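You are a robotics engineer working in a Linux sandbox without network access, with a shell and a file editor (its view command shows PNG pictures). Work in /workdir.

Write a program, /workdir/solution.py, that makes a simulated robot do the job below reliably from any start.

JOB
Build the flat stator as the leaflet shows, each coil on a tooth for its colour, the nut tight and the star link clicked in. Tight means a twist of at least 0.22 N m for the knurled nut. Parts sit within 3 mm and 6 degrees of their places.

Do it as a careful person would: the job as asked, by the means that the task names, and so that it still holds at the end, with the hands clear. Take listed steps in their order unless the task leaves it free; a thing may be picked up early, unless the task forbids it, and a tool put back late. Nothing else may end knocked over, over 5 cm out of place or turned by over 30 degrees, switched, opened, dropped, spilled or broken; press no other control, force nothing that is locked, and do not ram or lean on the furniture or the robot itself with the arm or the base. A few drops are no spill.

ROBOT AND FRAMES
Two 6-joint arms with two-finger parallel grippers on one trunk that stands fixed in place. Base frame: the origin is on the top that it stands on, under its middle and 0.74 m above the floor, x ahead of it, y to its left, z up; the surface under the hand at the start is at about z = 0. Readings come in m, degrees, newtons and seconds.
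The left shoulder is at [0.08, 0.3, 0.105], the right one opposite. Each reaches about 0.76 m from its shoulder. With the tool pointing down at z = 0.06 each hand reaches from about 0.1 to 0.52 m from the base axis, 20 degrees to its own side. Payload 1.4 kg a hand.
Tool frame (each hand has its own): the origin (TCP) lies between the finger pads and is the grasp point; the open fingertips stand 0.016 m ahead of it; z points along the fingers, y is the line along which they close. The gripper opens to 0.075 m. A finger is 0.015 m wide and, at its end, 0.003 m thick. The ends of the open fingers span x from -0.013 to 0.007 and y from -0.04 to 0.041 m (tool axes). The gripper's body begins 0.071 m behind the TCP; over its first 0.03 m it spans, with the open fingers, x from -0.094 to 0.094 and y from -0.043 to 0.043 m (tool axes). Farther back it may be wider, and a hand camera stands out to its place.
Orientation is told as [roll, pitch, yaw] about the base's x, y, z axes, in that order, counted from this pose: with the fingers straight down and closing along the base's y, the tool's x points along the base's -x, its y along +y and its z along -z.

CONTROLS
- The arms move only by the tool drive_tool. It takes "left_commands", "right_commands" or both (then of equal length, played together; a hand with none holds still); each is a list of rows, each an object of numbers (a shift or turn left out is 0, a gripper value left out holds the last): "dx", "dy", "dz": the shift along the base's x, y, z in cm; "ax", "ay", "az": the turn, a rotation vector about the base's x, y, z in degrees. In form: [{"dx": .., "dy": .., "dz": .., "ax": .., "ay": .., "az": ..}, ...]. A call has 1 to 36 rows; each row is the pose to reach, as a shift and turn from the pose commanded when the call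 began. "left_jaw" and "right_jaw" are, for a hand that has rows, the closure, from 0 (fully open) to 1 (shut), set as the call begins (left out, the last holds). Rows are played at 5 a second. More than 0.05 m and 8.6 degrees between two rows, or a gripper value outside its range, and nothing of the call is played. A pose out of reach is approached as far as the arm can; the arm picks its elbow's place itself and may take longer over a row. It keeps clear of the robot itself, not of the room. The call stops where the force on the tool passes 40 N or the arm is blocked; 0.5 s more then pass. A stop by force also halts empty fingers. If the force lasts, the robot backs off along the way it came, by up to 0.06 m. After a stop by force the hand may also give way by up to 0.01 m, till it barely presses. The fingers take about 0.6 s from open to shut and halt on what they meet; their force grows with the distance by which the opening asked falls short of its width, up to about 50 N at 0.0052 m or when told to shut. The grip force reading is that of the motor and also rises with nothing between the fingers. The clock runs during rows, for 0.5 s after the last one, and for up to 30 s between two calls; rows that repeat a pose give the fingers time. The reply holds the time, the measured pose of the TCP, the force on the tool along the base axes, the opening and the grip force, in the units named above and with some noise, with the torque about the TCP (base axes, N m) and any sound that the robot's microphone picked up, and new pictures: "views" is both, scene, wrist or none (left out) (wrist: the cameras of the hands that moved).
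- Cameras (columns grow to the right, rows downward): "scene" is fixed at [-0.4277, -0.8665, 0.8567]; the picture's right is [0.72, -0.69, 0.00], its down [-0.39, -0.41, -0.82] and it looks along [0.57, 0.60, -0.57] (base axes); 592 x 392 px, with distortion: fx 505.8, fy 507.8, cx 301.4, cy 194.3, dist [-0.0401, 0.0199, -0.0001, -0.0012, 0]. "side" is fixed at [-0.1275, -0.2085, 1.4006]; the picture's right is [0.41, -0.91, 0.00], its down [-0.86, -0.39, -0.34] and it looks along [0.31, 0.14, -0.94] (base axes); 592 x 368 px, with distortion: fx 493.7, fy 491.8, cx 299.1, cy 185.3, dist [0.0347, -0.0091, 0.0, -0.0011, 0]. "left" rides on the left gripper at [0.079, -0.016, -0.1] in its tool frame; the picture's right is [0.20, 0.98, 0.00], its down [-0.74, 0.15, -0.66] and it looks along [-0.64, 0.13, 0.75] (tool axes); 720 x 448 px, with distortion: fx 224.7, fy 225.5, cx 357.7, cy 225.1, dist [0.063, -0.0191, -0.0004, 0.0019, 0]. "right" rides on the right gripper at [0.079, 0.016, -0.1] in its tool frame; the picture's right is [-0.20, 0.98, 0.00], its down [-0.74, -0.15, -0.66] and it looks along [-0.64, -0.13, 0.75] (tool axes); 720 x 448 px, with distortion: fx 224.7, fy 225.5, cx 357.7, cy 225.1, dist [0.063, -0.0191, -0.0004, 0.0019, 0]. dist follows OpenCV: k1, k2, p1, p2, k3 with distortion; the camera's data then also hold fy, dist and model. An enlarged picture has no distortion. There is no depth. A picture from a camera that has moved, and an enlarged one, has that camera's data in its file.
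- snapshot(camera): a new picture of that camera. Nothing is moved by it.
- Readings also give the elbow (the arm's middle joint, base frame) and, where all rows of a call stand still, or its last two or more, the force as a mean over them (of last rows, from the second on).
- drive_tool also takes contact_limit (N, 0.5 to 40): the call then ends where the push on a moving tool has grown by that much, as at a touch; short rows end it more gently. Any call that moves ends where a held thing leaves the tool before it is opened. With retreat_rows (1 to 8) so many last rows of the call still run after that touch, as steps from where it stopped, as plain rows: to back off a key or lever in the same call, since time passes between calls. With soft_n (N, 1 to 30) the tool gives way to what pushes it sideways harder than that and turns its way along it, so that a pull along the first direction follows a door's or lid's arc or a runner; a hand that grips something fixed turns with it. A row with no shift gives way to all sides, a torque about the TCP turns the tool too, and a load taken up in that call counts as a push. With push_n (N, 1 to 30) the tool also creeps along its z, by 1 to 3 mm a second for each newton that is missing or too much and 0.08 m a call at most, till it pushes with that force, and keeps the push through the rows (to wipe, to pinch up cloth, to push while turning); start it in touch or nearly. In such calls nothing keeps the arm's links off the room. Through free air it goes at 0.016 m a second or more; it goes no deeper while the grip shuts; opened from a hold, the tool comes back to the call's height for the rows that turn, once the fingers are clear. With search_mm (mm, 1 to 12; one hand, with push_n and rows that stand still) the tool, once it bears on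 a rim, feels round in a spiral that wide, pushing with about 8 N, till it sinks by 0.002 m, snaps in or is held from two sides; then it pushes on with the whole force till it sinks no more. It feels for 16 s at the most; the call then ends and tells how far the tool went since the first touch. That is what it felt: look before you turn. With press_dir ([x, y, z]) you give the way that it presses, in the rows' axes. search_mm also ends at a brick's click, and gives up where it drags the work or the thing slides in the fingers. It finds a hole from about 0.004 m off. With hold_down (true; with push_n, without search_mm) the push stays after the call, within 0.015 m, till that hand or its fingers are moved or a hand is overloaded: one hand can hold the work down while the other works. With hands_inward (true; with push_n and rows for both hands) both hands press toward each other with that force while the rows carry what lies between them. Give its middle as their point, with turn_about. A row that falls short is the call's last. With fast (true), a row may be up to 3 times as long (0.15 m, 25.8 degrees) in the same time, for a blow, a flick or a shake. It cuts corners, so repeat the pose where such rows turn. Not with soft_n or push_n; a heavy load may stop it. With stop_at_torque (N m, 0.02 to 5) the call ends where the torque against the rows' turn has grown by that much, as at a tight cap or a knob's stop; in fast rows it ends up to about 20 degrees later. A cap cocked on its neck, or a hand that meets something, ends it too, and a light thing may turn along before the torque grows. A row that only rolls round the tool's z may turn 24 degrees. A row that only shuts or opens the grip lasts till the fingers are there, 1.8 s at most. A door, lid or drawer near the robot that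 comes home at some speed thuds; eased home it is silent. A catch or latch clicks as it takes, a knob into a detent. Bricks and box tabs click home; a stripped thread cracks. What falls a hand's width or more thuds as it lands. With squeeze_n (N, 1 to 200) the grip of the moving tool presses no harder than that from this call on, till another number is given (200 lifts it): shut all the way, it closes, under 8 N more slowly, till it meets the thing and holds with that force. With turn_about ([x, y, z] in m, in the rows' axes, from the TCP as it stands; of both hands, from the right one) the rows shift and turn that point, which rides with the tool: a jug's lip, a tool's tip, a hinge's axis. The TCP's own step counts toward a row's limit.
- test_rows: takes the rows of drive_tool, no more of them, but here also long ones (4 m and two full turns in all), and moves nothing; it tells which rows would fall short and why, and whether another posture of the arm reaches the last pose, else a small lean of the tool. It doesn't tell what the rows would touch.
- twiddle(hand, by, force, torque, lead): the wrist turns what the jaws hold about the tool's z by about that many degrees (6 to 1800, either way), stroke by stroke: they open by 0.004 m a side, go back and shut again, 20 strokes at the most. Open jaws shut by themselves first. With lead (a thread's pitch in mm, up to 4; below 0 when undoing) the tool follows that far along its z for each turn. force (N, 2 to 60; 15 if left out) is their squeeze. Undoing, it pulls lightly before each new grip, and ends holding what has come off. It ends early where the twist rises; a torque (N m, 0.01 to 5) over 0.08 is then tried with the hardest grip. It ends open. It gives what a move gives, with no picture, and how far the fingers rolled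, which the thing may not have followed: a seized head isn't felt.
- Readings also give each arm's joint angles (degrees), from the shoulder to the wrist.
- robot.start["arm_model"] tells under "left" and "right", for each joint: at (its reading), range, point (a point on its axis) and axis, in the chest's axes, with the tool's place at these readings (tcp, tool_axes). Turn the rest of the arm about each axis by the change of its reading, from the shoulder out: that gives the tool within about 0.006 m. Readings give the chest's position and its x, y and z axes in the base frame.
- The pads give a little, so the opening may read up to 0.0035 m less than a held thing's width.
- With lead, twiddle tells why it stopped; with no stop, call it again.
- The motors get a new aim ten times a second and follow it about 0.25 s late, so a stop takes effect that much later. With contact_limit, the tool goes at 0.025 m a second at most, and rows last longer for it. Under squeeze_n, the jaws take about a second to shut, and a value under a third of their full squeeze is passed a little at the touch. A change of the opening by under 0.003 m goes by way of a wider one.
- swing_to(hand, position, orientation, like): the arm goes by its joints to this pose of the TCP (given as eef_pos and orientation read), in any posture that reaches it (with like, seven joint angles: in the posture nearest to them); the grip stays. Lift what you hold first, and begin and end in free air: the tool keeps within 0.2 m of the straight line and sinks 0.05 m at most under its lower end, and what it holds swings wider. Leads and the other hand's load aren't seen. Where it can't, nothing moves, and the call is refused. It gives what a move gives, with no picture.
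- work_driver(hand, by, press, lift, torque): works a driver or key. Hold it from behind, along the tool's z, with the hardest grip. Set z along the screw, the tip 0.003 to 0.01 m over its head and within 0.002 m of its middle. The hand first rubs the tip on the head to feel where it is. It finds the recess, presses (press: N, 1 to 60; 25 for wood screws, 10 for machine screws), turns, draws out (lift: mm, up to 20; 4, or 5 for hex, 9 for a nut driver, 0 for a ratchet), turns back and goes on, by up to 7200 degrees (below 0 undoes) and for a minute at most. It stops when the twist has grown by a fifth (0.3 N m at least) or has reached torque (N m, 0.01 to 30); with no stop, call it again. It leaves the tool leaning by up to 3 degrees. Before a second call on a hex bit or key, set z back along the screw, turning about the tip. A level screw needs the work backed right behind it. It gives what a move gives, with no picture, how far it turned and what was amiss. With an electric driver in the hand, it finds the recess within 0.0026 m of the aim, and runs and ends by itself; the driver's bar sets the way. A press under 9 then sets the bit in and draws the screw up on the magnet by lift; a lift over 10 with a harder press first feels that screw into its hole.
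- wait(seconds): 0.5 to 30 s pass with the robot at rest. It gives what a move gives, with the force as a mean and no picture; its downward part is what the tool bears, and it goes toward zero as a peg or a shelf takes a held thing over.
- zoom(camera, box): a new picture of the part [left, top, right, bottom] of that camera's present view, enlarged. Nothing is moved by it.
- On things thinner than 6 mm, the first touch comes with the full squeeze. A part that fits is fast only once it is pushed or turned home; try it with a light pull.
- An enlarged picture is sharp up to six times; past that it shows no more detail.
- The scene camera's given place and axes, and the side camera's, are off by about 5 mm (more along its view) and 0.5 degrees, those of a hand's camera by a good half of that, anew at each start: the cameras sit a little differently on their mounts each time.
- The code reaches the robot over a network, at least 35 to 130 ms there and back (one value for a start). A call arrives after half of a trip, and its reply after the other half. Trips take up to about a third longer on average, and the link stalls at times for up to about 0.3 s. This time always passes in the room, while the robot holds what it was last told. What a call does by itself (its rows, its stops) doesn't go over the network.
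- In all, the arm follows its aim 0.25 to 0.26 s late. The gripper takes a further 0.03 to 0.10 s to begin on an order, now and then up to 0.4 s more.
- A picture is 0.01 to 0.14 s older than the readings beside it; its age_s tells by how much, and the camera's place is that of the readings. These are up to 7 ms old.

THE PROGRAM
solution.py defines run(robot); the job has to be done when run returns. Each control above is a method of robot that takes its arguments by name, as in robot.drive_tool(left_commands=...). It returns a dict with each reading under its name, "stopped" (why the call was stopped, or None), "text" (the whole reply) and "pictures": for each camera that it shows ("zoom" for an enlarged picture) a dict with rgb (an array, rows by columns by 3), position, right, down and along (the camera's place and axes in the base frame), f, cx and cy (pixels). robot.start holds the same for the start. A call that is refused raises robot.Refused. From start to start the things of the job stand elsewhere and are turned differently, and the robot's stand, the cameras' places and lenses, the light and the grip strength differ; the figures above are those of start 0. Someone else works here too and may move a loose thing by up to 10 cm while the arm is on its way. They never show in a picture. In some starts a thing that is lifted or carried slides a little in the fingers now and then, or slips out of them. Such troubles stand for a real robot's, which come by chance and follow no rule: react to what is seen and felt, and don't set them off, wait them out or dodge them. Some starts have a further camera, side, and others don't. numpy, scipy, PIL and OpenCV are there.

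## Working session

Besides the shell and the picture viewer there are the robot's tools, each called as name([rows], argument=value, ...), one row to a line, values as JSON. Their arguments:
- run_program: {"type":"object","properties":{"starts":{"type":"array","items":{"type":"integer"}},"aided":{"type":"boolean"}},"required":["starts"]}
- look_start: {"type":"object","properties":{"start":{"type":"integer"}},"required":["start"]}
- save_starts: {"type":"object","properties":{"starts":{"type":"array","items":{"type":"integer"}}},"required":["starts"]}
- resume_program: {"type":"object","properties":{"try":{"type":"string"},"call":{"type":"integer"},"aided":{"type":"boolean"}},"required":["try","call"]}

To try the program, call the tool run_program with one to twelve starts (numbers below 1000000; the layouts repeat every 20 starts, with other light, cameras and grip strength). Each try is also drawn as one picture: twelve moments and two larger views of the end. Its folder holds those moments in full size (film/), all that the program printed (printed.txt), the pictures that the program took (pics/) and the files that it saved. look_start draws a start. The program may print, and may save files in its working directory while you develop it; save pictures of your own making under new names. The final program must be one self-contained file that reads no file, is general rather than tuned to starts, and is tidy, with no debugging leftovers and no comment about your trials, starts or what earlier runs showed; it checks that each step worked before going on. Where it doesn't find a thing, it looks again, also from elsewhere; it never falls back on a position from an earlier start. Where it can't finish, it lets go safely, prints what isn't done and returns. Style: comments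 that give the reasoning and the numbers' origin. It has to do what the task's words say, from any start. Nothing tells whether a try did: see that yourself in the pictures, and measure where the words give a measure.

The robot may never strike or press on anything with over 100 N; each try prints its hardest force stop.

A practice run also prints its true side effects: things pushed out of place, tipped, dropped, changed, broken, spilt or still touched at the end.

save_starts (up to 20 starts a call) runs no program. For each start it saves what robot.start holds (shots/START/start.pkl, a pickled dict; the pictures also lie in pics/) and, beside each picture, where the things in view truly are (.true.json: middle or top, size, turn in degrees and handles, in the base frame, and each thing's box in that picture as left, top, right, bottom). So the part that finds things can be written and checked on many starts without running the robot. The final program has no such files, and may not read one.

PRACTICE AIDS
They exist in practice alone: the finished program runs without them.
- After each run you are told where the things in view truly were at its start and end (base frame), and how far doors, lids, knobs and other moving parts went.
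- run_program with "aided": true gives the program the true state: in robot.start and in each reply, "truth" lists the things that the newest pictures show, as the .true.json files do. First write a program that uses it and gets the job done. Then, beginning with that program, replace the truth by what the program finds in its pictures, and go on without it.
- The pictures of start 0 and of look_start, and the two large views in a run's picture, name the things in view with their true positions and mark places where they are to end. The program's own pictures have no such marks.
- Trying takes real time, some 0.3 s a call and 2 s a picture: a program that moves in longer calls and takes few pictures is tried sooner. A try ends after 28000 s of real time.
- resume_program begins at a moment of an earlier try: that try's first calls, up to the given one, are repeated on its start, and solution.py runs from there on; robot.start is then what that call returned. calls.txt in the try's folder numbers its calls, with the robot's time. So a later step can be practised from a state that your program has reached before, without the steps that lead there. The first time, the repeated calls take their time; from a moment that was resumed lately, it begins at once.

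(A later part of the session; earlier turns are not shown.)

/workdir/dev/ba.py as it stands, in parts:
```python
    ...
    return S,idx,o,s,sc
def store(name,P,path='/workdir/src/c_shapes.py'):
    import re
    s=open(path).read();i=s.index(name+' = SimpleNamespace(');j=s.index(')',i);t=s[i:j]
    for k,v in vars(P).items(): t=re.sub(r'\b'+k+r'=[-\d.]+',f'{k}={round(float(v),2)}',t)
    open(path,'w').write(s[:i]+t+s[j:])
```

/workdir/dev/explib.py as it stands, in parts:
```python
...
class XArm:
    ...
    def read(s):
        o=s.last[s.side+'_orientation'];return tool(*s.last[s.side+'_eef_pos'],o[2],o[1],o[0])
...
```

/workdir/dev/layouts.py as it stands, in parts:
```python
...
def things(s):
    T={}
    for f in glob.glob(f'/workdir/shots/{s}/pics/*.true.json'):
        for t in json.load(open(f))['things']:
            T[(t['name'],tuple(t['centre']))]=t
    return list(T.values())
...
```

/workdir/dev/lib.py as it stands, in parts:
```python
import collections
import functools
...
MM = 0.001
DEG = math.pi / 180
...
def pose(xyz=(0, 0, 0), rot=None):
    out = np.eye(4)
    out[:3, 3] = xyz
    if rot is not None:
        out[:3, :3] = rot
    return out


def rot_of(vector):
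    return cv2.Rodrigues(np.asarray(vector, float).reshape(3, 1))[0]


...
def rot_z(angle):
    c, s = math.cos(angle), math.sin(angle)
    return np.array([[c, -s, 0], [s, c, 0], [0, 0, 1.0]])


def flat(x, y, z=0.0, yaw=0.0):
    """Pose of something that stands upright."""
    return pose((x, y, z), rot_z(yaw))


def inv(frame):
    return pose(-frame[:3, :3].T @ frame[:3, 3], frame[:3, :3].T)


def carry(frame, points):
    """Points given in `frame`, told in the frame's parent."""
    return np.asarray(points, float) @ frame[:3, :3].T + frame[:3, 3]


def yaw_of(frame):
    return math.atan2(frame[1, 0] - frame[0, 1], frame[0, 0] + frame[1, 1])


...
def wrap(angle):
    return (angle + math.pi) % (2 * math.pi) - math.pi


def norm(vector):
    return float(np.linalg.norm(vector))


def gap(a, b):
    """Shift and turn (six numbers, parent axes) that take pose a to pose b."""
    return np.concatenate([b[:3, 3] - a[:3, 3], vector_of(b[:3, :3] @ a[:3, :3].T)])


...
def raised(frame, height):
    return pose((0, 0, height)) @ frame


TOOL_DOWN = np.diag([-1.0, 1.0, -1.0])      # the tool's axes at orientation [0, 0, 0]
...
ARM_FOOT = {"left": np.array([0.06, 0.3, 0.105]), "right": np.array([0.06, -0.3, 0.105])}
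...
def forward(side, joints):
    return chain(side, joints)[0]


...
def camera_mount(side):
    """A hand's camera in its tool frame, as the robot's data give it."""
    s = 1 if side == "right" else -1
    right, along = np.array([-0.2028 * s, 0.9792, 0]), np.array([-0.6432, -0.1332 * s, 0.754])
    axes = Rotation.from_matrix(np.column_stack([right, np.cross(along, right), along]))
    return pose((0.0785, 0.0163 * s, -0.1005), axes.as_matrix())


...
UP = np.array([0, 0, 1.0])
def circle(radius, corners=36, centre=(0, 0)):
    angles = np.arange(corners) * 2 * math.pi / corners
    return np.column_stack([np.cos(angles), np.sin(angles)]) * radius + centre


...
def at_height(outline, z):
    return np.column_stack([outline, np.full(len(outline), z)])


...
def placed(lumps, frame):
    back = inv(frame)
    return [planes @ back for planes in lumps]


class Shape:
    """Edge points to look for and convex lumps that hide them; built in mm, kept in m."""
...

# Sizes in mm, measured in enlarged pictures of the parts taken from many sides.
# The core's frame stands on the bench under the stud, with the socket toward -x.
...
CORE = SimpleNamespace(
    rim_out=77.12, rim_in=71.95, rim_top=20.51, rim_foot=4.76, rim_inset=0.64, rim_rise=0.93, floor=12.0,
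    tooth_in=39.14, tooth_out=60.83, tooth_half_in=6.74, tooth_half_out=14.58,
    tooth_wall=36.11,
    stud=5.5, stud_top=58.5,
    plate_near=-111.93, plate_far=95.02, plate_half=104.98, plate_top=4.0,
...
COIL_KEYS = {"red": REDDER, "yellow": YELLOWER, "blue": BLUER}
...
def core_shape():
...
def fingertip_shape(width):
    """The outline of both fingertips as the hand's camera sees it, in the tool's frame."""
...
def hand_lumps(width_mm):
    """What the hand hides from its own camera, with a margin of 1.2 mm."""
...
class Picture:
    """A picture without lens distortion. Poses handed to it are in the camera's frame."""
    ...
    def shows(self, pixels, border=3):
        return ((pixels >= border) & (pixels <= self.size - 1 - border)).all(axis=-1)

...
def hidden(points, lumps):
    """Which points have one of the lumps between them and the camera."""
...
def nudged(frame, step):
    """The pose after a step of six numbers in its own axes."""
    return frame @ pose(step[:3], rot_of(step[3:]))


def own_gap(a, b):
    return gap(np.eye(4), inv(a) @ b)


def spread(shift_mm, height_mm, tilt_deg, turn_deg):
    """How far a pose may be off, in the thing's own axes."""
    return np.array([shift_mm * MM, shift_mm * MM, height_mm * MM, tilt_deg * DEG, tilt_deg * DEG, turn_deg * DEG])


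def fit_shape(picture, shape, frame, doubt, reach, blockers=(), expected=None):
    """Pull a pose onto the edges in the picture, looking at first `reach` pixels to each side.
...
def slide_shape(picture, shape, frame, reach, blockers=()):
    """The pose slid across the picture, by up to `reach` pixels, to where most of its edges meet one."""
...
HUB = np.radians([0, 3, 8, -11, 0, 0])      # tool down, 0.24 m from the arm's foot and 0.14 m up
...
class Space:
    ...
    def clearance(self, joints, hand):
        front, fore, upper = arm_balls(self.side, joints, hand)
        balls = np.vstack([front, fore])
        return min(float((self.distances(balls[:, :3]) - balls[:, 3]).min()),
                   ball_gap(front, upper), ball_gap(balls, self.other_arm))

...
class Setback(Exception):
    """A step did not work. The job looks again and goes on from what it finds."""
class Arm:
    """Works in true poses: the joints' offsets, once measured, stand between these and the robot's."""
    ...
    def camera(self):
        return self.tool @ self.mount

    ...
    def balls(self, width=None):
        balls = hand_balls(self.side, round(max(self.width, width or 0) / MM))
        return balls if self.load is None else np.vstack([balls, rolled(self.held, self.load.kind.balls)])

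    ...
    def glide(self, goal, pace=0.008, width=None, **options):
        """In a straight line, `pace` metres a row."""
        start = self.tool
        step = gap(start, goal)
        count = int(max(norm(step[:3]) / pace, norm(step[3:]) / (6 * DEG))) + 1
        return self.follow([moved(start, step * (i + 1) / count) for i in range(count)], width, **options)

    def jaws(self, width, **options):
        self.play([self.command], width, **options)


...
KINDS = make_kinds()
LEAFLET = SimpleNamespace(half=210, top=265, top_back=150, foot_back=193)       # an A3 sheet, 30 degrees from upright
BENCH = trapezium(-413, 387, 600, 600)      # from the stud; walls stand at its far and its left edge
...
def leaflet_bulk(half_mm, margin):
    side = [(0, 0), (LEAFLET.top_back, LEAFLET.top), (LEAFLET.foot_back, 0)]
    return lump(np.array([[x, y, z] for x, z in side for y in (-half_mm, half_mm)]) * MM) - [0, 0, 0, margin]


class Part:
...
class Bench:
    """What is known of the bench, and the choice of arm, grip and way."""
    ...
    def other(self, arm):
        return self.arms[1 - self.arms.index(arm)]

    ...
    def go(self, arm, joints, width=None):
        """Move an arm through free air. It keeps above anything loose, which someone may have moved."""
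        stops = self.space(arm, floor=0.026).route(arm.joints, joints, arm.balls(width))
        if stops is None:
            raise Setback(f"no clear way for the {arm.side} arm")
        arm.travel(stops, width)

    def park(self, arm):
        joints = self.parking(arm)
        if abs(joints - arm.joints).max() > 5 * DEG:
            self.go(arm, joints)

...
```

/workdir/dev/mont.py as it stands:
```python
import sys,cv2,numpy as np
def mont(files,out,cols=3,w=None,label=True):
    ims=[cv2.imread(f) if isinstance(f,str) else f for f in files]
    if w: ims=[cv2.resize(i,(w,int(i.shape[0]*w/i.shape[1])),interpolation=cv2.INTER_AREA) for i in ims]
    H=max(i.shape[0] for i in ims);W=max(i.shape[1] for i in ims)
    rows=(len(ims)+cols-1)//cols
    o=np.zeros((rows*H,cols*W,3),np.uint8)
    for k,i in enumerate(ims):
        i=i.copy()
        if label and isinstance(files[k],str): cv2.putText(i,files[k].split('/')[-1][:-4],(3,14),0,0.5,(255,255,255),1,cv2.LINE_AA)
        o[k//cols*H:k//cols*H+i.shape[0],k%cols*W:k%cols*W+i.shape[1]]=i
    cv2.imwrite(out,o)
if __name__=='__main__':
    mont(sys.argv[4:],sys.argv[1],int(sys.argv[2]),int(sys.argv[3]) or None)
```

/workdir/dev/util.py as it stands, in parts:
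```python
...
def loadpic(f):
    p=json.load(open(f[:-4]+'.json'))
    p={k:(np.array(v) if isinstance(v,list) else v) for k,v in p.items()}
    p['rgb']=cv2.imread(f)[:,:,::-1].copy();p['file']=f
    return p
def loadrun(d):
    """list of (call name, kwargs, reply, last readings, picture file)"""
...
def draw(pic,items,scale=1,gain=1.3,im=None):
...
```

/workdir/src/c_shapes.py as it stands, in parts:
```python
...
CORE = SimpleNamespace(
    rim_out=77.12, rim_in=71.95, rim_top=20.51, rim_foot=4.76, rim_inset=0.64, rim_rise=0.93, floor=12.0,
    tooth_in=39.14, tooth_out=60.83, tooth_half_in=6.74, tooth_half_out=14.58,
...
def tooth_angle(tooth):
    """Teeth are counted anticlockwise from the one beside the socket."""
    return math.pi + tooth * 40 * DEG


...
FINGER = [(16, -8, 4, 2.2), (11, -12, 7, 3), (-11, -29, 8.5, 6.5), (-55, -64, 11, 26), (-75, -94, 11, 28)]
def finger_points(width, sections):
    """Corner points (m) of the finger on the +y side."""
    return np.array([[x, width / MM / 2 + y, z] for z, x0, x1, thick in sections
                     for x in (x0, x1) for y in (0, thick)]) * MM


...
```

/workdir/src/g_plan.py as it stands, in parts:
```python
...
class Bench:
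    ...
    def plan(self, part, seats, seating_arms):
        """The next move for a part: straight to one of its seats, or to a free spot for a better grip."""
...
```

```bash
cd /workdir && cat > src/h_eyes.py <<'E'


# ----------------------------------------------------------------- looking
# Only the hands' cameras are used: they err together with the hands, so what
# they measure close by is right for the hand, wherever its joints think it is.

HAND_GREY = np.array([48.0, 48.0, 44.0])        # pictures are balanced so that the gripper's body has this colour
TINTS = {       # log(red / green) and log(blue / green), which shade leaves alone
    "bench": (-0.17, -0.22), "grey": (0.0, -0.09), "red": (0.98, -0.18), "yellow": (0.18, -1.16),
    "blue": (-0.47, 0.56), "link": (-0.53, -0.54), "disc": (0.13, -0.45), "nut": (0.27, -0.95),
    "copper": (0.55, -0.6)}
SOUGHT_TINTS = {"red": ["red"], "blue": ["blue"], "link": ["link"], "yellow": ["yellow", "nut"],
                "disc": ["disc"], "nut": ["yellow", "nut"]}


def tint_numbers(rgb):
    logs = np.log(cv2.GaussianBlur(rgb, (0, 0), 0.8) + 2)
    tints = (logs[..., [0, 2]] - logs[..., 1:2]).reshape(-1, 2)
    return cdist(tints, list(TINTS.values())).argmin(axis=1).reshape(rgb.shape[:2])


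def tinted(numbers, names):
    return np.isin(numbers, [list(TINTS).index(name) for name in names])


def level(frame):
    return flat(*frame[:3, 3], yaw_of(frame))


class Eyes:
    MAP_CELL = 0.002
    MAP = np.stack(np.meshgrid(np.arange(-0.1, 0.8, MAP_CELL), np.arange(-0.8, 0.8, MAP_CELL), 0.0), axis=-1)[:, :, 0]

    def __init__(self, robot, bench):
        self.robot, self.bench = robot, bench
        self.lenses = {arm: robot.start["pictures"][arm.side] for arm in bench.arms}
        self.gains = {arm: HAND_GREY / np.median(lens["rgb"][370:440, 320:400].reshape(-1, 3), axis=0)
                      for arm, lens in self.lenses.items()}
        self.core_shape = core_shape()
        self.mounts = {arm: (arm.mount, spread(3, 3, 0.25, 0.25)) for arm in bench.arms}
        self.sightings = []
        self.bare = np.zeros(self.MAP.shape[:2], bool)      # where the bench itself has been seen

    def zoom(self, arm, points, margin):
        """An enlarged picture of some points, with this much room (m) round them."""
        lens, points = self.lenses[arm], carry(inv(arm.camera), points)
        depth = np.maximum(points[:, 2:], 0.03)
        size = np.array(lens["rgb"].shape[1::-1])
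        pixels = np.clip([lens["cx"], lens["cy"]] + lens["f"] * points[:, :2] / depth, 0, size)
        extent = np.ptp(pixels, axis=0) + 2 * margin * lens["f"] / depth.mean()
        half = size / 2 * np.clip((extent / size).max(), 1 / 6, 0.7)
        middle = np.clip((pixels.min(axis=0) + pixels.max(axis=0)) / 2, half, size - half)
        reply = self.robot.zoom(camera=arm.side, box=[int(v) for v in (*(middle - half), *(middle + half))])
        return Picture(reply["pictures"]["zoom"], self.gains[arm])

    def blockers(self, arm, sought):
        """What may hide a part (or, given None, the core), in the camera's frame."""
        lumps = placed(hand_lumps(round(arm.width / MM)), arm.tool)
        if sought is not None:
            lumps += placed(self.core_shape.lumps, self.bench.core)
        for part in self.bench.parts:
            if part is not sought and (part is arm.load or part.seat):
                lumps += placed(part.kind.shape.lumps, arm.tool @ arm.held if part is arm.load else part.pose)
        return placed(lumps, inv(arm.camera))

    def match(self, arm, picture, shape, guesses, doubt, blockers):
        """The best fit of a shape, from guesses at its pose in the base frame."""
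        frames = [inv(arm.camera) @ guess for guess in guesses]
        scale = picture.f / max(frames[0][2, 3], 0.03)
        reach = 2 * doubt[0] * scale
        if doubt[0] > 1.5 * MM:
            slid = sorted((slide_shape(picture, shape, frame, reach, blockers) for frame in frames),
                          key=lambda found: -found[1])
            frames, reach = [frame for frame, _ in slid[:3]], 3 * MM * scale
        fits = [fit_shape(picture, shape, frame, doubt, np.clip(reach, 4, 30), blockers) for frame in frames]
        fit = max(fits, key=lambda fit: fit.share)
        trace_fit(shape, fit, blockers)
        fit.seen, fit.pose = fit.pose, arm.camera @ fit.pose
        return fit

    def see_fingers(self, arm):
        """Measure how the camera sits on its mount: the fingertips' place in the tool's frame is known."""
        shape = fingertip_shape(arm.width)
        picture = self.zoom(arm, carry(arm.tool, shape.rows[:, :3]), 0.015)
        given = inv(camera_mount(arm.side))
        slid, _ = slide_shape(picture, shape, given, 45)
        fit = fit_shape(picture, shape, pose(slid[:3, 3], given[:3, :3]), spread(3, 3, 0.15, 0.15), 20, (), given)
        trace_fit(shape, fit, ())
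        if fit.share > 0.75:
            arm.mount = inv(fit.pose)
            self.mounts[arm] = arm.mount, spread(0.7, 0.7, 0.25, 0.25)
        return fit.share > 0.75

    def see_core(self, arm, doubt=spread(3, 3, 0.5, 0.5), guess=None):
        """The core's pose as this arm now sees it, or None. Sightings from new postures are kept."""
        guess = self.bench.core if guess is None else guess
        outline = np.vstack([at_height(circle(CORE.rim_out, 12), CORE.rim_top), [CORE.block_near, 0, CORE.socket_top]])
        picture = self.zoom(arm, carry(guess, outline * MM), 2 * doubt[0])
        turns = (0,) if doubt[5] < 2 * DEG else (-5, 0, 5)
        fit = self.match(arm, picture, self.core_shape, [guess @ flat(0, 0, 0, turn * DEG) for turn in turns],
                         doubt, self.blockers(arm, None))
        if fit.share < 0.6 or fit.found < 50:
            return None
        if all(abs(seen.angles - arm.angles).max() > 12 * DEG for seen in self.sightings if seen.side == arm.side):
            # The joints' free play blurs each sighting by about 0.7 mm and 0.15 degrees.
            blur = np.linalg.inv(fit.firmness + np.eye(6)) + np.diag(spread(0.7, 0.7, 0.15, 0.15) ** 2)
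            self.sightings.append(SimpleNamespace(side=arm.side, angles=arm.angles, seen=fit.seen,
                                                  fine=arm.reading @ inv(forward(arm.side, arm.angles)),
                                                  weights=np.linalg.inv(np.linalg.cholesky(blur))))
        return fit.pose

    def calibrate(self):
        """The joint offsets, camera mounts and place of the core that explain all sightings of it best."""
        arms = self.bench.arms
        doubts = np.concatenate([np.append(np.full(6, 1.5 * DEG), self.mounts[arm][1]) for arm in arms]
                                + [[0.05, 0.05, 0.3 * DEG]])
        start = self.bench.core[:2, 3].copy()

        def unpack(units):
            values = units * doubts
            own = {arm.side: (row[:6], nudged(self.mounts[arm][0], row[6:]))
                   for arm, row in zip(arms, values[:24].reshape(2, 12))}
            return own, flat(*(start + values[24:26]), 0, values[26])

        def misfits(units):
            own, core = unpack(units)
            out = [units]
            for s in self.sightings:
                offsets, mount = own[s.side]
                out.append(s.weights @ own_gap(core, s.fine @ forward(s.side, s.angles + offsets) @ mount @ s.seen))
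            return np.concatenate(out)

        best = least_squares(misfits, np.zeros(len(doubts)), max_nfev=6)
        best = least_squares(misfits, best.x, loss="soft_l1", f_scale=3, max_nfev=4)
        own, self.bench.core = unpack(best.x)
        for arm in arms:
            arm.offsets, arm.mount = own[arm.side]
        trace("cal", len(self.sightings), np.std(best.fun), self.bench.core[:2, 3] / MM, [a.offsets / DEG for a in arms])

    def see_part(self, arm, part, guess, doubt, picture=None):
        """A part's pose near a guess, or None. If its turn is much in doubt, all turns are tried."""
        kind = part.kind
        picture = picture or self.zoom(arm, carry(guess, kind.shape.rows[:, :3]), 0.004 + 2 * doubt[0])
        turns = (0,) if kind.round or doubt[5] < 20 * DEG else range(0, 360, 12)
        fit = self.match(arm, picture, kind.shape, [guess @ flat(0, 0, 0, turn * DEG) for turn in turns],
                         doubt, self.blockers(arm, part))
        return fit.pose if fit.share > 0.6 and fit.found > 25 else None

    def map_tints(self, arm, heights):
        """One wide picture laid on level planes at these heights, as tint numbers; -1 where it shows nothing."""
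        picture = Picture(self.robot.snapshot(camera=arm.side)["pictures"][arm.side], self.gains[arm])
        numbers, maps = tint_numbers(picture.rgb), []
        for height in heights:
            points = carry(inv(arm.camera), self.MAP + UP * height)
            pixels = picture.pixels(points)
            steep = arm.camera[2, 3] - height > 0.35 * np.linalg.norm(points, axis=2)
            columns, rows = np.clip(pixels.round(), 0, picture.size - 1).astype(int).transpose(2, 0, 1)
            maps.append(np.where(picture.shows(pixels) & steep, numbers[rows, columns], -1))
        return maps

    def spot_core(self, arm):
        """Find the core by its tan rim round a grey inside, and make sure of it in an enlarged picture."""
        numbers, = self.map_tints(arm, [CORE.rim_top * MM])
        radii = np.hypot(*np.mgrid[-50:51, -50:51]) * self.MAP_CELL / MM
        rim, inside = np.float32(abs(radii - CORE.rim_in - 3) < 5), np.float32(radii < CORE.rim_in - 8)
        scores = (cv2.filter2D(np.float32(tinted(numbers, ["disc", "nut"])), -1, rim / rim.sum() - inside / inside.sum())
                  * cv2.filter2D(np.float32(tinted(numbers, ["grey", "bench"])), -1, inside / inside.sum()))
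        for _ in range(3):
            place = self.MAP[np.unravel_index(scores.argmax(), scores.shape)]
            core = self.see_core(arm, spread(12, 20, 4, 4), flat(*place)) if scores.max() > 0.1 else None
            if core is not None:
                return flat(*core[:2, 3])
            scores[np.linalg.norm(self.MAP - place, axis=2) < 0.04] = 0
        return None

    def spot_leaflet(self):
        """Its foot is the one oblong of its size behind the core where no bench shows. Needs bench on three sides."""
        bare, cell = cv2.medianBlur(np.uint8(self.bare), 3).astype(np.float32), self.MAP_CELL / MM
        pivot = (self.bench.core[:2, 3] + [0.25, 0] - self.MAP[0, 0, :2]) / self.MAP_CELL
        along, across = np.meshgrid(np.arange(-60, 61) * cell + LEAFLET.foot_back / 2, np.arange(-115, 116) * cell)
        near = (along > 0) & (along < 100)
        masks = [near & (abs(across) < LEAFLET.half), (along < 0) & (abs(across) < LEAFLET.half),
                 near & (across > LEAFLET.half), near & (across < -LEAFLET.half)]
        best, found = 0.0, None
        for yaw in np.arange(-15, 15.5, 1.0):
            turn = cv2.getRotationMatrix2D(tuple(pivot), yaw, 1.0)
            turn[:, 2] += 200 - pivot
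            patch = cv2.warpAffine(bare, turn, (400, 400))
            inside, *sides = (cv2.filter2D(patch, -1, np.float32(mask / mask.sum()))[140:260, 115:285] for mask in masks)
            scores = np.where(np.min(sides, axis=0) > 0.3, sum(sides) - 20 * inside, 0)
            if scores.max() > best:
                row, column = np.unravel_index(scores.argmax(), scores.shape)
                best, found = scores.max(), flat(*(self.bench.core[:2, 3] + [0.25, 0]), 0, yaw * DEG) @ flat(
                    ((column - 60) * cell - LEAFLET.foot_back / 2) * MM, (row - 85) * cell * MM)
        return found

    def spot_parts(self, arm):
        """Look at each patch of a part's colour that isn't explained yet, and keep the parts that prove real."""
        bench = self.bench
        floor, numbers = self.map_tints(arm, [0.0, 0.012])
        self.bare |= tinted(floor, ["bench"])
        leaflet = self.spot_leaflet()
        bench.leaflet = bench.leaflet if leaflet is None else leaflet
        prints = placed([leaflet_bulk(LEAFLET.half, 0.0)], inv(arm.camera) @ (
            bench.core @ flat(0.17, 0) if bench.leaflet is None else bench.leaflet))
        for name, tints in SOUGHT_TINTS.items():
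            kind = KINDS[name]
            mask = cv2.morphologyEx(np.uint8(tinted(numbers, tints)), cv2.MORPH_CLOSE, np.ones((5, 5), np.uint8))
            _, _, stats, middles = cv2.connectedComponentsWithStats(mask)
            for area, middle in zip(stats[1:, cv2.CC_STAT_AREA], middles[1:]):
                place = self.MAP[0, 0] + [*(middle * self.MAP_CELL), 0]
                on_bench = carry(inv(bench.core), place)[:2] / MM
                if (not 0.6 < area * (self.MAP_CELL / kind.radius) ** 2 < 7
                        or (on_bench < BENCH[0]).any() or (on_bench > BENCH[2]).any()
                        or norm(on_bench + [10, 0]) < CORE.rim_out + 15
                        or hidden(carry(inv(arm.camera), [place + UP * 0.012]), prints)[0]
                        or any(norm(part.pose[:2, 3] - place[:2]) < part.kind.radius + 0.004 for part in bench.parts)):
                    continue
                part = Part(kind, flat(*place))
                seen = self.see_part(arm, part, part.pose, spread(8, 3, 1, 30))
                if seen is not None and abs(seen[2, 3]) < 0.015:
                    part.pose = self.grounded(arm, seen)
                    bench.parts.append(part)

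    @staticmethod
    def grounded(arm, frame):
        """A pose slid along the line of sight until it stands on the bench."""
        eye = arm.camera[:3, 3]
        return flat(*(eye + (frame[:3, 3] - eye) * eye[2] / (eye[2] - frame[2, 3])), yaw_of(frame))
E
cat > src/i_survey.py <<'E'


# --------------------------------------------------------------- surveying

FAR_VIEW = np.radians([0, -12, 4, -12, 0, 0])       # the camera, 0.3 m up, sees from 0.22 m off the arm's foot outward
NEAR_VIEW = np.radians([0, -17, 25, -8, 0, 0])      # here it sees down to the foot itself
STATIONS = [        # rounds of (posture, swing toward the middle of the bench in degrees)
    [(FAR_VIEW, 50), (FAR_VIEW, 20), (FAR_VIEW, -15), (NEAR_VIEW, -15), (NEAR_VIEW, 55)],
    [(NEAR_VIEW, -50), (NEAR_VIEW, 20), (NEAR_VIEW, 100), (FAR_VIEW, 65), (FAR_VIEW, 3), (FAR_VIEW, -40)]]


class Survey:
    """Moves the hands' cameras about to find things."""

    def __init__(self, bench, eyes):
        self.bench, self.eyes = bench, eyes

    def stations(self, arm, stations):
        """Take the arm to each of these stations that it can reach."""
        for posture, swing in stations:
            joints = posture + [swing * DEG * -np.sign(ARM_FOOT[arm.side][1]), 0, 0, 0, 0, 0]
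            if self.bench.space(arm).clearance(joints, arm.balls()) > 0.012:
                with contextlib.suppress(Setback):
                    self.bench.go(arm, joints)
                    yield

    def viewpoint(self, arm, point, turn, distance, leans=(0, 15, 30, 45)):
        """A clear pose with the point in the open part of the picture; `turn` is about the last joint's angle."""
        outward = point - ARM_FOOT[arm.side]
        sight = arm.mount[:3, 3] * [1, 0, 1] + distance * np.array([-math.sin(15 * DEG), 0, math.cos(15 * DEG)])
        space = self.bench.space(arm, floor=0.026, parked=True)
        for lean in leans:
            rot = (rot_z(math.atan2(outward[1], outward[0])) @ rot_of([0, -lean * DEG, 0])
                   @ rot_z(-turn * DEG) @ TOOL_DOWN)
            tool = pose(point - rot @ sight, rot)
            joints = arm.posture(tool, 4 * DEG)
            if joints is not None and space.clearance(joints, arm.balls()) > 0.012:
                return tool
        return None

    def viewpoints(self, arm, point, turns, distance):
        """Take the arm to views of a point from several sides."""
        for turn in turns:
            tool = self.viewpoint(arm, point, turn, distance)
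            if tool is not None:
                with contextlib.suppress(Setback):
                    self.bench.reach(arm, tool)
                    yield

    def find_core(self):
        """The core is the yardstick: flat on the bench and square to it, it shows each arm its joints' offsets."""
        bench, eyes = self.bench, self.eyes
        unsure = [arm for arm in bench.arms if not eyes.see_fingers(arm)]
        for arm in bench.arms:
            # Till the core tells where the walls are, the arms only swing inward.
            for _ in self.stations(arm, [(FAR_VIEW, 42), (FAR_VIEW, 22), (FAR_VIEW, 58), (NEAR_VIEW, 25), (NEAR_VIEW, 60)]):
                if arm in unsure and eyes.see_fingers(arm):
                    unsure.remove(arm)
                core = eyes.spot_core(arm)
                if core is not None:
                    bench.core = core
                    eyes.calibrate()
                    break
            bench.go(arm, HUB)
        if bench.core is None:
            raise Setback("the core is nowhere to be seen")
        for arm in bench.arms:
            for _ in self.viewpoints(arm, bench.core[:3, 3] + UP * 0.025, (-90, -45, 0, 45, 90), 0.2):
                if eyes.see_core(arm, spread(8, 10, 2.5, 2.5)) is not None:
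                    eyes.calibrate()

    def sweep(self, done):
        """Look over the bench with both arms, round by round, till done() holds."""
        for stations in STATIONS:
            for arm in self.bench.arms[::-1]:
                self.bench.park(self.bench.other(arm))
                for _ in self.stations(arm, stations):
                    self.eyes.spot_parts(arm)
                if done():
                    return True
        return False
E
sed -i 's/^import collections/import collections\nimport contextlib/' src/a_geom.py
cat > dev/devlib.py <<'E'

import pickle as _pk, time as _tm
np.set_printoptions(precision=1,suppress=True,linewidth=200)
_L=None
class _Log:
    def __init__(s,robot):
        s._r=robot; s.start=robot.start; s.Refused=robot.Refused; s.calls=[('start',{},s._strip(robot.start))]; s.fits=[]; s.lines=[]; s.states={}
    def _strip(s,r):
        o=dict(r); o['pictures']={c:{k:v for k,v in p.items() if k!='rgb'} for c,p in r.get('pictures',{}).items()}; return o
    def __getattr__(s,name):
        def f(**kw):
            try: r=getattr(s._r,name)(**kw)
            except s.Refused as e:
                s.calls.append((name,kw,{'refused':str(e)})); trace('REFUSED',e); raise
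            s.calls.append((name,kw,s._strip(r))); return r
        return f
def _fmt(v):
    if isinstance(v,(float,np.floating)): return f'{v:.2f}'
    if isinstance(v,list): return ' '.join(map(_fmt,v))
    return str(v)
def mmdeg(g): return np.asarray(g)/np.repeat([MM,DEG],3)
def trace(*a):
    if _L: _L.lines.append(f'{len(_L.calls)-1} '+' '.join(map(_fmt,a)))
def trace_fit(shape,fit,blockers):
    if _L: _L.fits.append((len(_L.calls)-1,vars(shape),fit.pose.copy(),fit.share,fit.found,[b.astype(np.float32) for b in blockers]))
_main=run
def run(robot):
    global _L
    _L=_Log(robot);t=_tm.time();c=_tm.process_time()
    try: _main(_L)
    finally:
        _pk.dump(_L.calls,open('log.pkl','wb'));_pk.dump(_L.fits,open('fits.pkl','wb'));open('trace.txt','w').write('\n'.join(_L.lines)+'\n')
        print(f'calls {len(_L.calls)} wall {_tm.time()-t:.0f} cpu {_tm.process_time()-c:.0f}')
E
cat > exp/e4.py <<'E'
def run(robot):
    bench=Bench([Arm(robot,'left'),Arm(robot,'right')]);eyes=Eyes(robot,bench);sv=Survey(bench,eyes)
    sv.find_core();sv.sweep(lambda:len(bench.parts)>=12 and bench.leaflet is not None)
    import pickle
    pickle.dump(dict(core=bench.core,leaflet=bench.leaflet,parts=[(p.kind.name,p.pose) for p in bench.parts]),open('found.pkl','wb'))
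E
cat > dev/mk.sh <<'E'
#!/bin/bash
# development build: sources + optional experiment + logging
cd /workdir; cat src/[a-y]_*.py $@ dev/devlib.py > solution.py; python3 -m py_compile solution.py; dev/mklib.sh
E
cat > dev/mklib.sh <<'E'
#!/bin/bash
cd /workdir; (cat src/[a-y]_*.py; echo 'def trace(*a): pass'; echo 'def trace_fit(*a): pass'; echo 'def mmdeg(g): return np.asarray(g)/np.repeat([MM,DEG],3)') > dev/lib.py
E
cat > dev/fits.py <<'E'
"""fits.py RUN [list | call numbers...] : draw the fits of a try"""
from util import *;import lib
def load(d):
    R=loadrun(d);F=pickle.load(open(d+'/fits.pkl','rb'));out=[]
    for i,sv,P,share,found,bl in F:
        j=i
        while R[j-1][4] is None: j-=1
        S=lib.Shape(1);vars(S).update(sv);out.append(dict(i=i,shape=S,pose=P,share=share,found=found,bl=bl,file=R[j-1][4],side=R[j-1][1]['camera'],last=R[j-1][3],kind=kind(S)))
    return out
def kind(S):
    n=set(S.names)
    if 'rim' in n: return 'core'
    if 'finger' in n: return 'finger'
    if 'flange' in n: return min(lib.COIL_KEYS,key=lambda c:lib.norm(S.rows[0,12:15]-lib.COIL_KEYS[c]))
    return 'disc' if 'hub' in n else 'link' if 'stripe' in n else 'nut'
if __name__=='__main__':
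    F=load(glob.glob('/workdir/runs/'+sys.argv[1])[0])
    if len(sys.argv)==2: print(' '.join(f"{f['i']}:{f['kind'][:3]}{f['share']:.2f}/{f['found']}" for f in F))
    else:
        ims=[]
        for i in map(int,sys.argv[2:]):
            G=[f for f in F if f['i']==i];im=draw(lib.Picture(loadpic(G[0]['file'])),[(f['shape'],f['pose'],f['bl']) for f in G])
            cv2.putText(im,f"{i} "+' '.join(f"{f['kind']} {f['share']:.2f}" for f in G),(5,22),0,.8,(255,255,255),2);ims.append(im)
        n=len(ims);mont(ims,'/workdir/dev/m.png',2 if n in(2,4) else min(n,3),720 if n<3 else 600 if n==4 else 480)
E
cat > dev/found.py <<'E'
from util import *;from lib import *;from layouts import things
for d in sorted(glob.glob(f'/workdir/runs/{sys.argv[1]}*')):
    if not os.path.exists(d+'/found.pkl'): print(d,'none');continue
    F=pickle.load(open(d+'/found.pkl','rb'));o=[]
    for t in things(int(d.split('start')[1])%20):
        c=np.array(t['centre'][:2]);n=t['name']
        if n=='stator core': o.insert(0,f"core{((F['core'][:2,3]-c-[.013,0])/MM).round(1)}")
        elif n=='leaflet': o.insert(0,'leaf'+(str(mmdeg(gap(flat(*c,0,t['yaw']*DEG+math.pi/2)@flat(-.0965,0),F['leaflet']))[[0,1,5]].round()) if F['leaflet'] is not None else 'NONE'))
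        elif n!='work gloves':
            e=min([(norm(p[:2,3]-c)/MM,wrap(yaw_of(p)-t['yaw']*DEG-(n=='star link')*math.pi/2)/DEG) for k,p in F['parts'] if n in k]+[(99,0)])
            o.append(f'{e[0]:.0f}'+(f'/{e[1]:.0f}' if n in('coil','star link') else '') if e[0]<20 else f'MISS {n}{c}')
    print(d[14:],len(F['parts']),*o)
E
dev/mk.sh exp/e4.py
```

```text
(no output)
```

run_program(starts=[2])

```text
start 2: the program ran to its end; ended at 67 s after 63 calls; force stops 0; side effects: none; picture: runs/007_start2/film.png
truly, at the start (base frame, m): coil middle [0.074, 0.127, 0.01], turned -52.0 degrees; coil middle [0.134, -0.233, 0.01], turned 83.0 degrees; coil middle [0.208, 0.294, 0.01], turned 168.0 degrees; coil middle [0.21, -0.342, 0.01], turned -20.0 degrees; coil middle [0.11, -0.027, 0.01], turned -72.0 degrees; coil middle [0.33, -0.2, 0.01], turned 79.0 degrees; coil middle [0.354, 0.094, 0.01], turned 179.0 degrees; coil middle [0.396, -0.053, 0.01], turned 171.0 degrees; coil middle [0.219, -0.209, 0.01], turned -27.0 degrees; clamp disc middle [0.352, 0.356, 0.008], turned -28.0 degrees; knurled nut middle [0.316, -0.339, 0.007], turned 0.0 degrees; star link middle [0.372, -0.263, 0.012], turned 176.0 degrees; work gloves middle [0.524, 0.398, 0.013], turned -82.0 degrees; leaflet middle [0.536, -0.034, 0.133], turned -90.0 degrees; stator core middle [0.255, -0.05, 0.031], turned -90.0 degrees
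truly, at the end (base frame, m): coil middle [0.074, 0.127, 0.01], turned -52.0 degrees; coil middle [0.134, -0.233, 0.01], turned 83.0 degrees; coil middle [0.208, 0.294, 0.01], turned 168.0 degrees; coil middle [0.21, -0.342, 0.01], turned -20.0 degrees; coil middle [0.11, -0.027, 0.01], turned -72.0 degrees; coil middle [0.33, -0.2, 0.01], turned 79.0 degrees; coil middle [0.354, 0.094, 0.01], turned 179.0 degrees; coil middle [0.396, -0.053, 0.01], turned 171.0 degrees; coil middle [0.219, -0.209, 0.01], turned -27.0 degrees; clamp disc middle [0.352, 0.356, 0.008], turned -28.0 degrees; knurled nut middle [0.316, -0.339, 0.007], turned 0.0 degrees; star link middle [0.372, -0.263, 0.012], turned 176.0 degrees; stator core middle [0.255, -0.05, 0.031], turned -90.0 degrees; work gloves middle [0.524, 0.398, 0.013], turned -82.0 degrees; leaflet middle [0.536, -0.034, 0.133], turned -90.0 degrees
calls 64 wall 74 cpu 13
```

```bash
cd /workdir/dev; python3 found.py 007; cat ../runs/007_start2/trace.txt; python3 fits.py 007_start2
```

```text
007_start2 12 core[-0.6 -1.1] leaf[ 88. -60.  14.] 2/-0 2/-0 2/0 6/-1 1/-0 1/0 2/1 1/0 5/0 7 3 1/1
5 cal 1 0.30 [269.8 -47.2] [ 1.4  0.6  0.4  1.3 -0.3 -1.4] [-0. -0. -0. -0. -0. -0.]
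9 cal 2 0.30 [268.1 -47.5] [ 1.1  0.4  0.5  1.3 -0.4 -1.6] [-0.1  0.7 -0.1  0.7  0.1 -0.1]
13 cal 3 0.33 [267.7 -47.7] [ 1.   0.5  0.4  1.5 -0.4 -1.9] [-0.1  0.6 -0.1  0.7  0.1 -0.1]
15 cal 4 0.61 [267.8 -47.6] [ 1.   0.7  0.3  1.5 -0.4 -1.9] [-0.1  0.7 -0.1  0.7  0.1 -0.1]
17 cal 5 0.72 [267.3 -49.1] [ 0.9  0.8  0.2  1.6 -0.5 -2.1] [-0.2  0.4  0.1  0.8  0.1 -0.2]
19 cal 6 0.84 [267.1 -50.2] [ 0.8  0.9  0.1  1.5 -0.6 -2.3] [-0.4  0.2  0.2  0.9  0.  -0.4]
21 cal 7 0.89 [267.5 -51.4] [ 0.7  1.  -0.   1.5 -0.7 -2.4] [-0.6  0.2  0.3  0.9 -0.  -0.6]
24 cal 8 0.86 [268.  -50.9] [ 0.8  1.  -0.   1.5 -0.7 -2.4] [-0.6  0.2  0.3  0.7 -0.  -0.6]
26 cal 9 0.84 [267.9 -50.9] [ 0.8  1.   0.   1.5 -0.7 -2.4] [-0.5  0.2  0.3  0.7  0.  -0.5]
28 cal 10 0.82 [267.7 -51. ] [ 0.8  1.   0.   1.5 -0.7 -2.4] [-0.5  0.3  0.3  0.7  0.  -0.5]
30 cal 11 0.81 [267.5 -51.1] [ 0.7  1.   0.   1.5 -0.7 -2.4] [-0.5  0.3  0.2  0.8  0.  -0.5]
32 cal 12 0.79 [267.4 -51.1] [ 0.7  1.   0.   1.5 -0.7 -2.4] [-0.5  0.3  0.1  0.8  0.  -0.5]
1:fin0.99/137 2:fin1.00/138 5:cor0.93/451 9:cor0.96/473 13:cor0.97/371 15:cor0.98/322 17:cor0.96/345 19:cor0.92/380 21:cor1.00/395 24:cor0.99/384 26:cor0.95/387 28:cor0.98/355 30:cor0.98/339 32:cor0.94/376 35:red0.97/226 36:red1.00/180 37:blu1.00/173 38:blu1.00/173 39:lin0.93/164 40:yel0.90/208 41:yel1.00/69 42:dis0.27/51 43:dis0.21/41 46:yel0.13/21 47:dis0.18/28 48:dis0.13/25 49:dis1.00/162 50:nut0.90/117 53:dis0.19/32 54:dis0.16/24 57:red1.00/115 58:blu1.00/183 59:dis0.41/48 62:yel1.00/135 63:dis0.05/3
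```

```bash
cd /workdir/dev; cat > replay.py <<'E'
from util import *
class End(BaseException): pass
class Replay:
    class Refused(Exception): pass
    def __init__(s,d,upto=10**9):
        d=glob.glob('/workdir/runs/'+d)[0];s.R=loadrun(d);s.i=0;s.upto=min(upto,len(s.R));s.start=pickle.load(open(d+'/log.pkl','rb'))[0][2]
        for c,p in s.start['pictures'].items(): p['rgb']=cv2.imread(f'{d}/pics/000_{c}.png')[:,:,::-1].copy()
    def __getattr__(s,name):
        def f(**kw):
            if s.i>=s.upto: raise End()
            n,k,r,last,file=s.R[s.i];s.i+=1
            if n!=name: print('diverged at',s.i,n,name);raise End()
            if 'refused' in r: raise s.Refused(r['refused'])
            r=dict(r)
            if file: r['pictures']={c:dict(p,rgb=cv2.imread(file)[:,:,::-1].copy()) for c,p in r['pictures'].items()}
            return r
        return f
E
cat > t.py <<'E'
from replay import *;from lib import *
robot=Replay('007_start2')
bench=Bench([Arm(robot,'left'),Arm(robot,'right')]);eyes=Eyes(robot,bench);sv=Survey(bench,eyes)
M=[];o=eyes.map_tints
PAL=np.array([[90,140,90],[128,128,128],[0,0,255],[0,255,255],[255,0,0],[0,255,0],[130,190,230],[0,140,200],[40,70,150],[0,0,0]],np.uint8)
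def f(a,h): m=o(a,h);M.append(PAL[m[0]].transpose(1,0,2)[::-1,::-1]);return m
eyes.map_tints=f
sv.find_core();sv.sweep(lambda:len(bench.parts)>=12 and bench.leaflet is not None)
M.append(PAL[np.where(eyes.bare,0,-1)].transpose(1,0,2)[::-1,::-1]);mont([np.ascontiguousarray(m) for m in M[2:]],'m.png',4,380)
E
python3 t.py
```

```text
(no output)
```

View /workdir/dev/m.png

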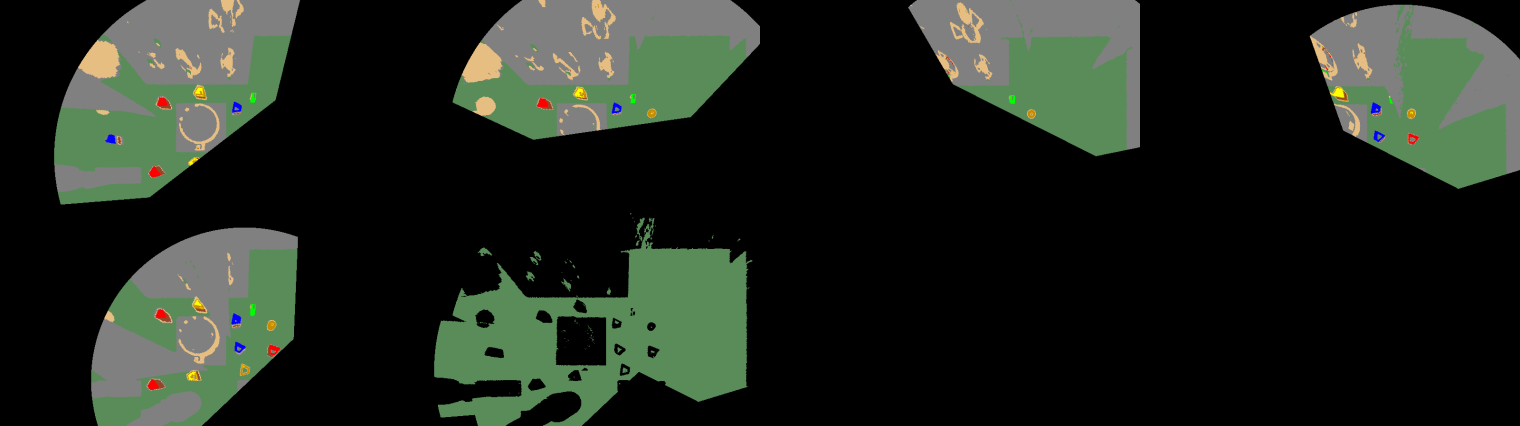

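```bash
cd /workdir && python3 - <<'E'
p='src/h_eyes.py';s=open(p).read()
s=s.replace('''        numbers, maps = tint_numbers(picture.rgb), []
''','''        numbers, maps = np.int16(tint_numbers(picture.rgb)), []
        for mirror in ([1, 1, 1], [1, -1, 1]):
            finger = picture.pixels(carry(inv(arm.mount), finger_points(arm.width, FINGER) * mirror))
            cv2.fillConvexPoly(numbers, cv2.convexHull(np.int32(finger)), -1)
''')
s=s.replace('''        bare, cell = cv2.medianBlur(np.uint8(self.bare), 3).astype(np.float32), self.MAP_CELL / MM
''','''        # Only large patches count as bench; there is some green in the leaflet's pictures, too.
        _, patches = cv2.connectedComponents(cv2.medianBlur(np.uint8(self.bare), 5))
        bare, cell = np.float32((patches > 0) & (np.bincount(patches.ravel())[patches] > 2000)), self.MAP_CELL / MM
''')
s=s.replace("near = (along > 0) & (along < 100)","near = (along > 0) & (along < 50)").replace("sum(sides) - 20 * inside","sum(sides) - 10 * inside")
open(p,'w').write(s)
p='src/i_survey.py';s=open(p).read()
s=s.replace('''                if done():
                    return True
''','''            if done():
                return True
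''')
open(p,'w').write(s)
p='src/c_shapes.py';s=open(p).read()
s=s.replace("floor=12.0","floor=15.0")
open(p,'w').write(s)
E
cat > src/j_work.py <<'E'


# ---------------------------------------------------------------- handling

SQUEEZE = 30        # N
JAW_PLAY = 0.012    # the jaws open this much wider than the part when they go down round it
Seat = collections.namedtuple("Seat", "pose entry")     # in the core's frame; how high over it the part first engages


class Handler:
    """Picks parts up and puts them down, guided by what the hand's camera sees."""

    def __init__(self, bench, eyes):
        self.bench, self.eyes = bench, eyes

    def pick(self, part, arm, grip):
        bench, opening = self.bench, grip.width + JAW_PLAY
        bench.reach(arm, raised(part.pose @ grip.tool, LIFT), opening)
        doubt = spread(7, 4, 1.5, 6)
        for _ in range(3):
            seen = self.eyes.see_part(arm, part, part.pose, doubt)
            if seen is None:
                bench.parts.remove(part)
                raise Setback(f"the {part.kind.name} is not where it was")
            trace("pick", part.kind.name, arm.side, grip.pitch, mmdeg(gap(part.pose, seen)))
            part.pose, doubt = self.turned_like(part, level(seen), part.pose), spread(2, 3, 1.5, 3)
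            miss = gap(arm.tool, raised(part.pose @ grip.tool, LIFT))
            if norm(miss[:2]) < 0.002 and norm(miss[3:]) < 3 * DEG:
                break
            arm.glide(raised(part.pose @ grip.tool, LIFT))
        arm.glide(part.pose @ grip.tool)
        trace(" down", mmdeg(gap(part.pose @ grip.tool, arm.tool)), arm.force)
        arm.jaws(0, squeeze_n=SQUEEZE)
        trace(" shut", arm.width / MM, arm.force)
        if abs(arm.width - grip.width + 0.001) > 0.003:
            raise Setback(f"the fingers missed the {part.kind.name}")
        arm.load, arm.held = part, inv(grip.tool)
        arm.glide(raised(arm.tool, LIFT))
        self.see_load(arm, spread(2, 2, 6, 6))
        trace(" held", arm.width / MM, mmdeg(gap(inv(grip.tool), arm.held)))

    @staticmethod
    def turned_like(part, frame, model):
        """A round part has no turn of its own, so it is given the one that suits."""
        return frame @ flat(0, 0, 0, yaw_of(inv(frame) @ model)) if part.kind.round else frame

    def see_load(self, arm, doubt=spread(1.6, 1.6, 4, 4)):
        """Measure how the part sits in the fingers; it may have slid."""
        part, guess = arm.load, arm.tool @ arm.held
        seen = self.eyes.see_part(arm, part, guess, doubt)
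        if seen is None:
            raise Setback(f"the {part.kind.name} has slipped")
        arm.held = inv(arm.tool) @ self.turned_like(part, seen, guess)

    def off_seat(self, arm, seat):
        """The seat as the arm sees it now, and how the held part lies from it."""
        self.see_load(arm)
        core = self.eyes.see_core(arm)
        if core is None:
            raise Setback("the core can't be made out")
        held = arm.tool @ arm.held
        goal = self.turned_like(arm.load, core @ seat.pose, held)
        return goal, own_gap(goal, held)

    def line_up(self, arm, seat, height):
        """Bring the held part to this height over its seat. The joints stick, so 0.5 mm is as good as it gets."""
        for attempt in range(10):
            goal, off = self.off_seat(arm, seat)
            trace(" line", mmdeg(off), arm.force)
            if (norm(off[:2]) < 0.0005 + 0.00005 * attempt and abs(off[2] - height) < 0.0012
                    and norm(off[3:]) < 1.2 * DEG):
                return goal
            arm.glide(raised(goal, height) @ inv(arm.held))
        raise Setback(f"the {arm.load.kind.name} won't line up")

    def let_go(self, arm, play=0.006):
        arm.jaws(arm.width + play)
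        arm.load = None

    def set_down(self, arm, spot):
        part = arm.load
        self.bench.reach(arm, raised(spot, LIFT) @ inv(arm.held))
        self.see_load(arm)
        for h in (6, 3, 0, -3):
            arm.glide(raised(spot, h * MM) @ inv(arm.held))
            trace(" set", h, mmdeg(gap(spot, arm.tool @ arm.held)), arm.force)
        part.pose = level(arm.tool @ arm.held)
        self.let_go(arm, JAW_PLAY)
        arm.glide(raised(arm.tool, LIFT))

    def seat(self, arm, seat):
        part = arm.load
        self.bench.reach(arm, raised(self.bench.core @ seat.pose, seat.entry + 0.012) @ inv(arm.held))
        goal = self.line_up(arm, seat, seat.entry + 0.003)
        for h in np.arange(seat.entry, -0.008, -0.003):
            arm.glide(raised(goal, h) @ inv(arm.held), 0.002)
            off = self.off_seat(arm, seat)[1]
            trace(" sink", h / MM, mmdeg(off), "read", own_gap(goal, arm.tool @ arm.held)[:3] / MM, arm.force)
            if arm.force[2] > 10:
                break
        part.pose, part.seat = arm.tool @ arm.held, seat
        self.let_go(arm)
        arm.glide(raised(arm.tool, 0.015))
        arm.glide(raised(arm.tool, 0.015), width=0.06)
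        core = self.eyes.see_core(arm)
        seen = self.eyes.see_part(arm, part, part.pose, spread(2, 2, 3, 3))
        if core is not None and seen is not None:
            trace(" seated", mmdeg(own_gap(core @ seat.pose, seen)))
            part.pose = self.bench.core @ inv(core) @ seen
        self.eyes.calibrate()
E
cat > exp/e5.py <<'E'
def run(robot):
    B=Bench([Arm(robot,'left'),Arm(robot,'right')]);eyes=Eyes(robot,B);sv=Survey(B,eyes);H=Handler(B,eyes)
    sv.find_core();sv.sweep(lambda:len(B.parts)>=12 and B.leaflet is not None)
    import pickle
    pickle.dump(dict(core=B.core,leaflet=B.leaflet,parts=[(p.kind.name,p.pose) for p in B.parts]),open('found.pkl','wb'))
    for i,k in enumerate(list(KINDS)[:1]):
        seats=[Seat(flat(0,0,0,tooth_angle(j))@flat(.05,0,.0165),.021) for j in range(i,9,3)]
        for n in range(6):
            M=[(B.plan(p,seats,B.arms),p) for p in B.parts if p.kind is KINDS[k] and not p.seat];M=[m for m in M if m[0]]
            if not M: break
            m,p=min(M,key=lambda m:m[0].cost)
            H.pick(p,m.arm,m.grip)
            if m.seat: H.seat(m.arm,m.seat);seats=[x for x in seats if x is not m.seat]
            else: H.set_down(m.arm,m.spot)
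E
dev/mk.sh exp/e5.py
```

```text
(no output)
```

run_program(starts=[2])

```text
start 2: the program crashed; ended at 169 s after 204 calls; force stops 0; side effects: flat coil1 is still touched; picture: runs/008_start2/film.png
truly, at the start (base frame, m): coil middle [0.074, 0.127, 0.01], turned -52.0 degrees; coil middle [0.134, -0.233, 0.01], turned 83.0 degrees; coil middle [0.208, 0.294, 0.01], turned 168.0 degrees; coil middle [0.21, -0.342, 0.01], turned -20.0 degrees; coil middle [0.11, -0.027, 0.01], turned -72.0 degrees; coil middle [0.33, -0.2, 0.01], turned 79.0 degrees; coil middle [0.354, 0.094, 0.01], turned 179.0 degrees; coil middle [0.396, -0.053, 0.01], turned 171.0 degrees; coil middle [0.219, -0.209, 0.01], turned -27.0 degrees; clamp disc middle [0.352, 0.356, 0.008], turned -28.0 degrees; knurled nut middle [0.316, -0.339, 0.007], turned 0.0 degrees; star link middle [0.372, -0.263, 0.012], turned 176.0 degrees; work gloves middle [0.524, 0.398, 0.013], turned -82.0 degrees; leaflet middle [0.536, -0.034, 0.133], turned -90.0 degrees; stator core middle [0.255, -0.05, 0.031], turned -90.0 degrees
truly, at the end (base frame, m): coil middle [0.072, 0.128, 0.045], turned -53.0 degrees; coil middle [0.134, -0.233, 0.01], turned 83.0 degrees; coil middle [0.208, 0.294, 0.01], turned 168.0 degrees; coil middle [0.293, -0.007, 0.024], turned 60.0 degrees; coil middle [0.11, -0.027, 0.01], turned -72.0 degrees; coil middle [0.33, -0.2, 0.01], turned 79.0 degrees; coil middle [0.218, -0.049, 0.024], turned -180.0 degrees; coil middle [0.396, -0.053, 0.01], turned 171.0 degrees; coil middle [0.219, -0.209, 0.01], turned -27.0 degrees; clamp disc middle [0.352, 0.356, 0.008], turned -28.0 degrees; knurled nut middle [0.316, -0.339, 0.007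], turned 0.0 degrees; star link middle [0.372, -0.263, 0.012], turned 176.0 degrees; stator core middle [0.255, -0.05, 0.031], turned -90.0 degrees
calls 205 wall 213 cpu 25
Traceback (most recent call last):
  File "solution.py", line 1466, in run
    try: _main(_L)
         ~~~~~^^^^
  File "solution.py", line 1435, in run
    if m.seat: H.seat(m.arm,m.seat);seats=[x for x in seats if x is not m.seat]
               ~~~~~~^^^^^^^^^^^^^^
  File "solution.py", line 1405, in seat
    self.bench.reach(arm, raised(self.bench.core @ seat.pose, seat.entry + 0.012) @ inv(arm.held))
    ~~~~~~~~~~~~~~~~^^^^^^^^^^^^^^^^^^^^^^^^^^^^^^^^^^^^^^^^^^^^^^^^^^^^^^^^^^^^^^^^^^^^^^^^^^^^^^
  File "solution.py", line 933, in reach
    self.go(arm, joints, width)
    ~~~~~~~^^^^^^^^^^^^^^^^^^^^
  File "solution.py", line 920, in go
    raise Setback(f"no clear way for the {arm.side} arm")
<run_path>.Setback: no clear way for the left arm
```

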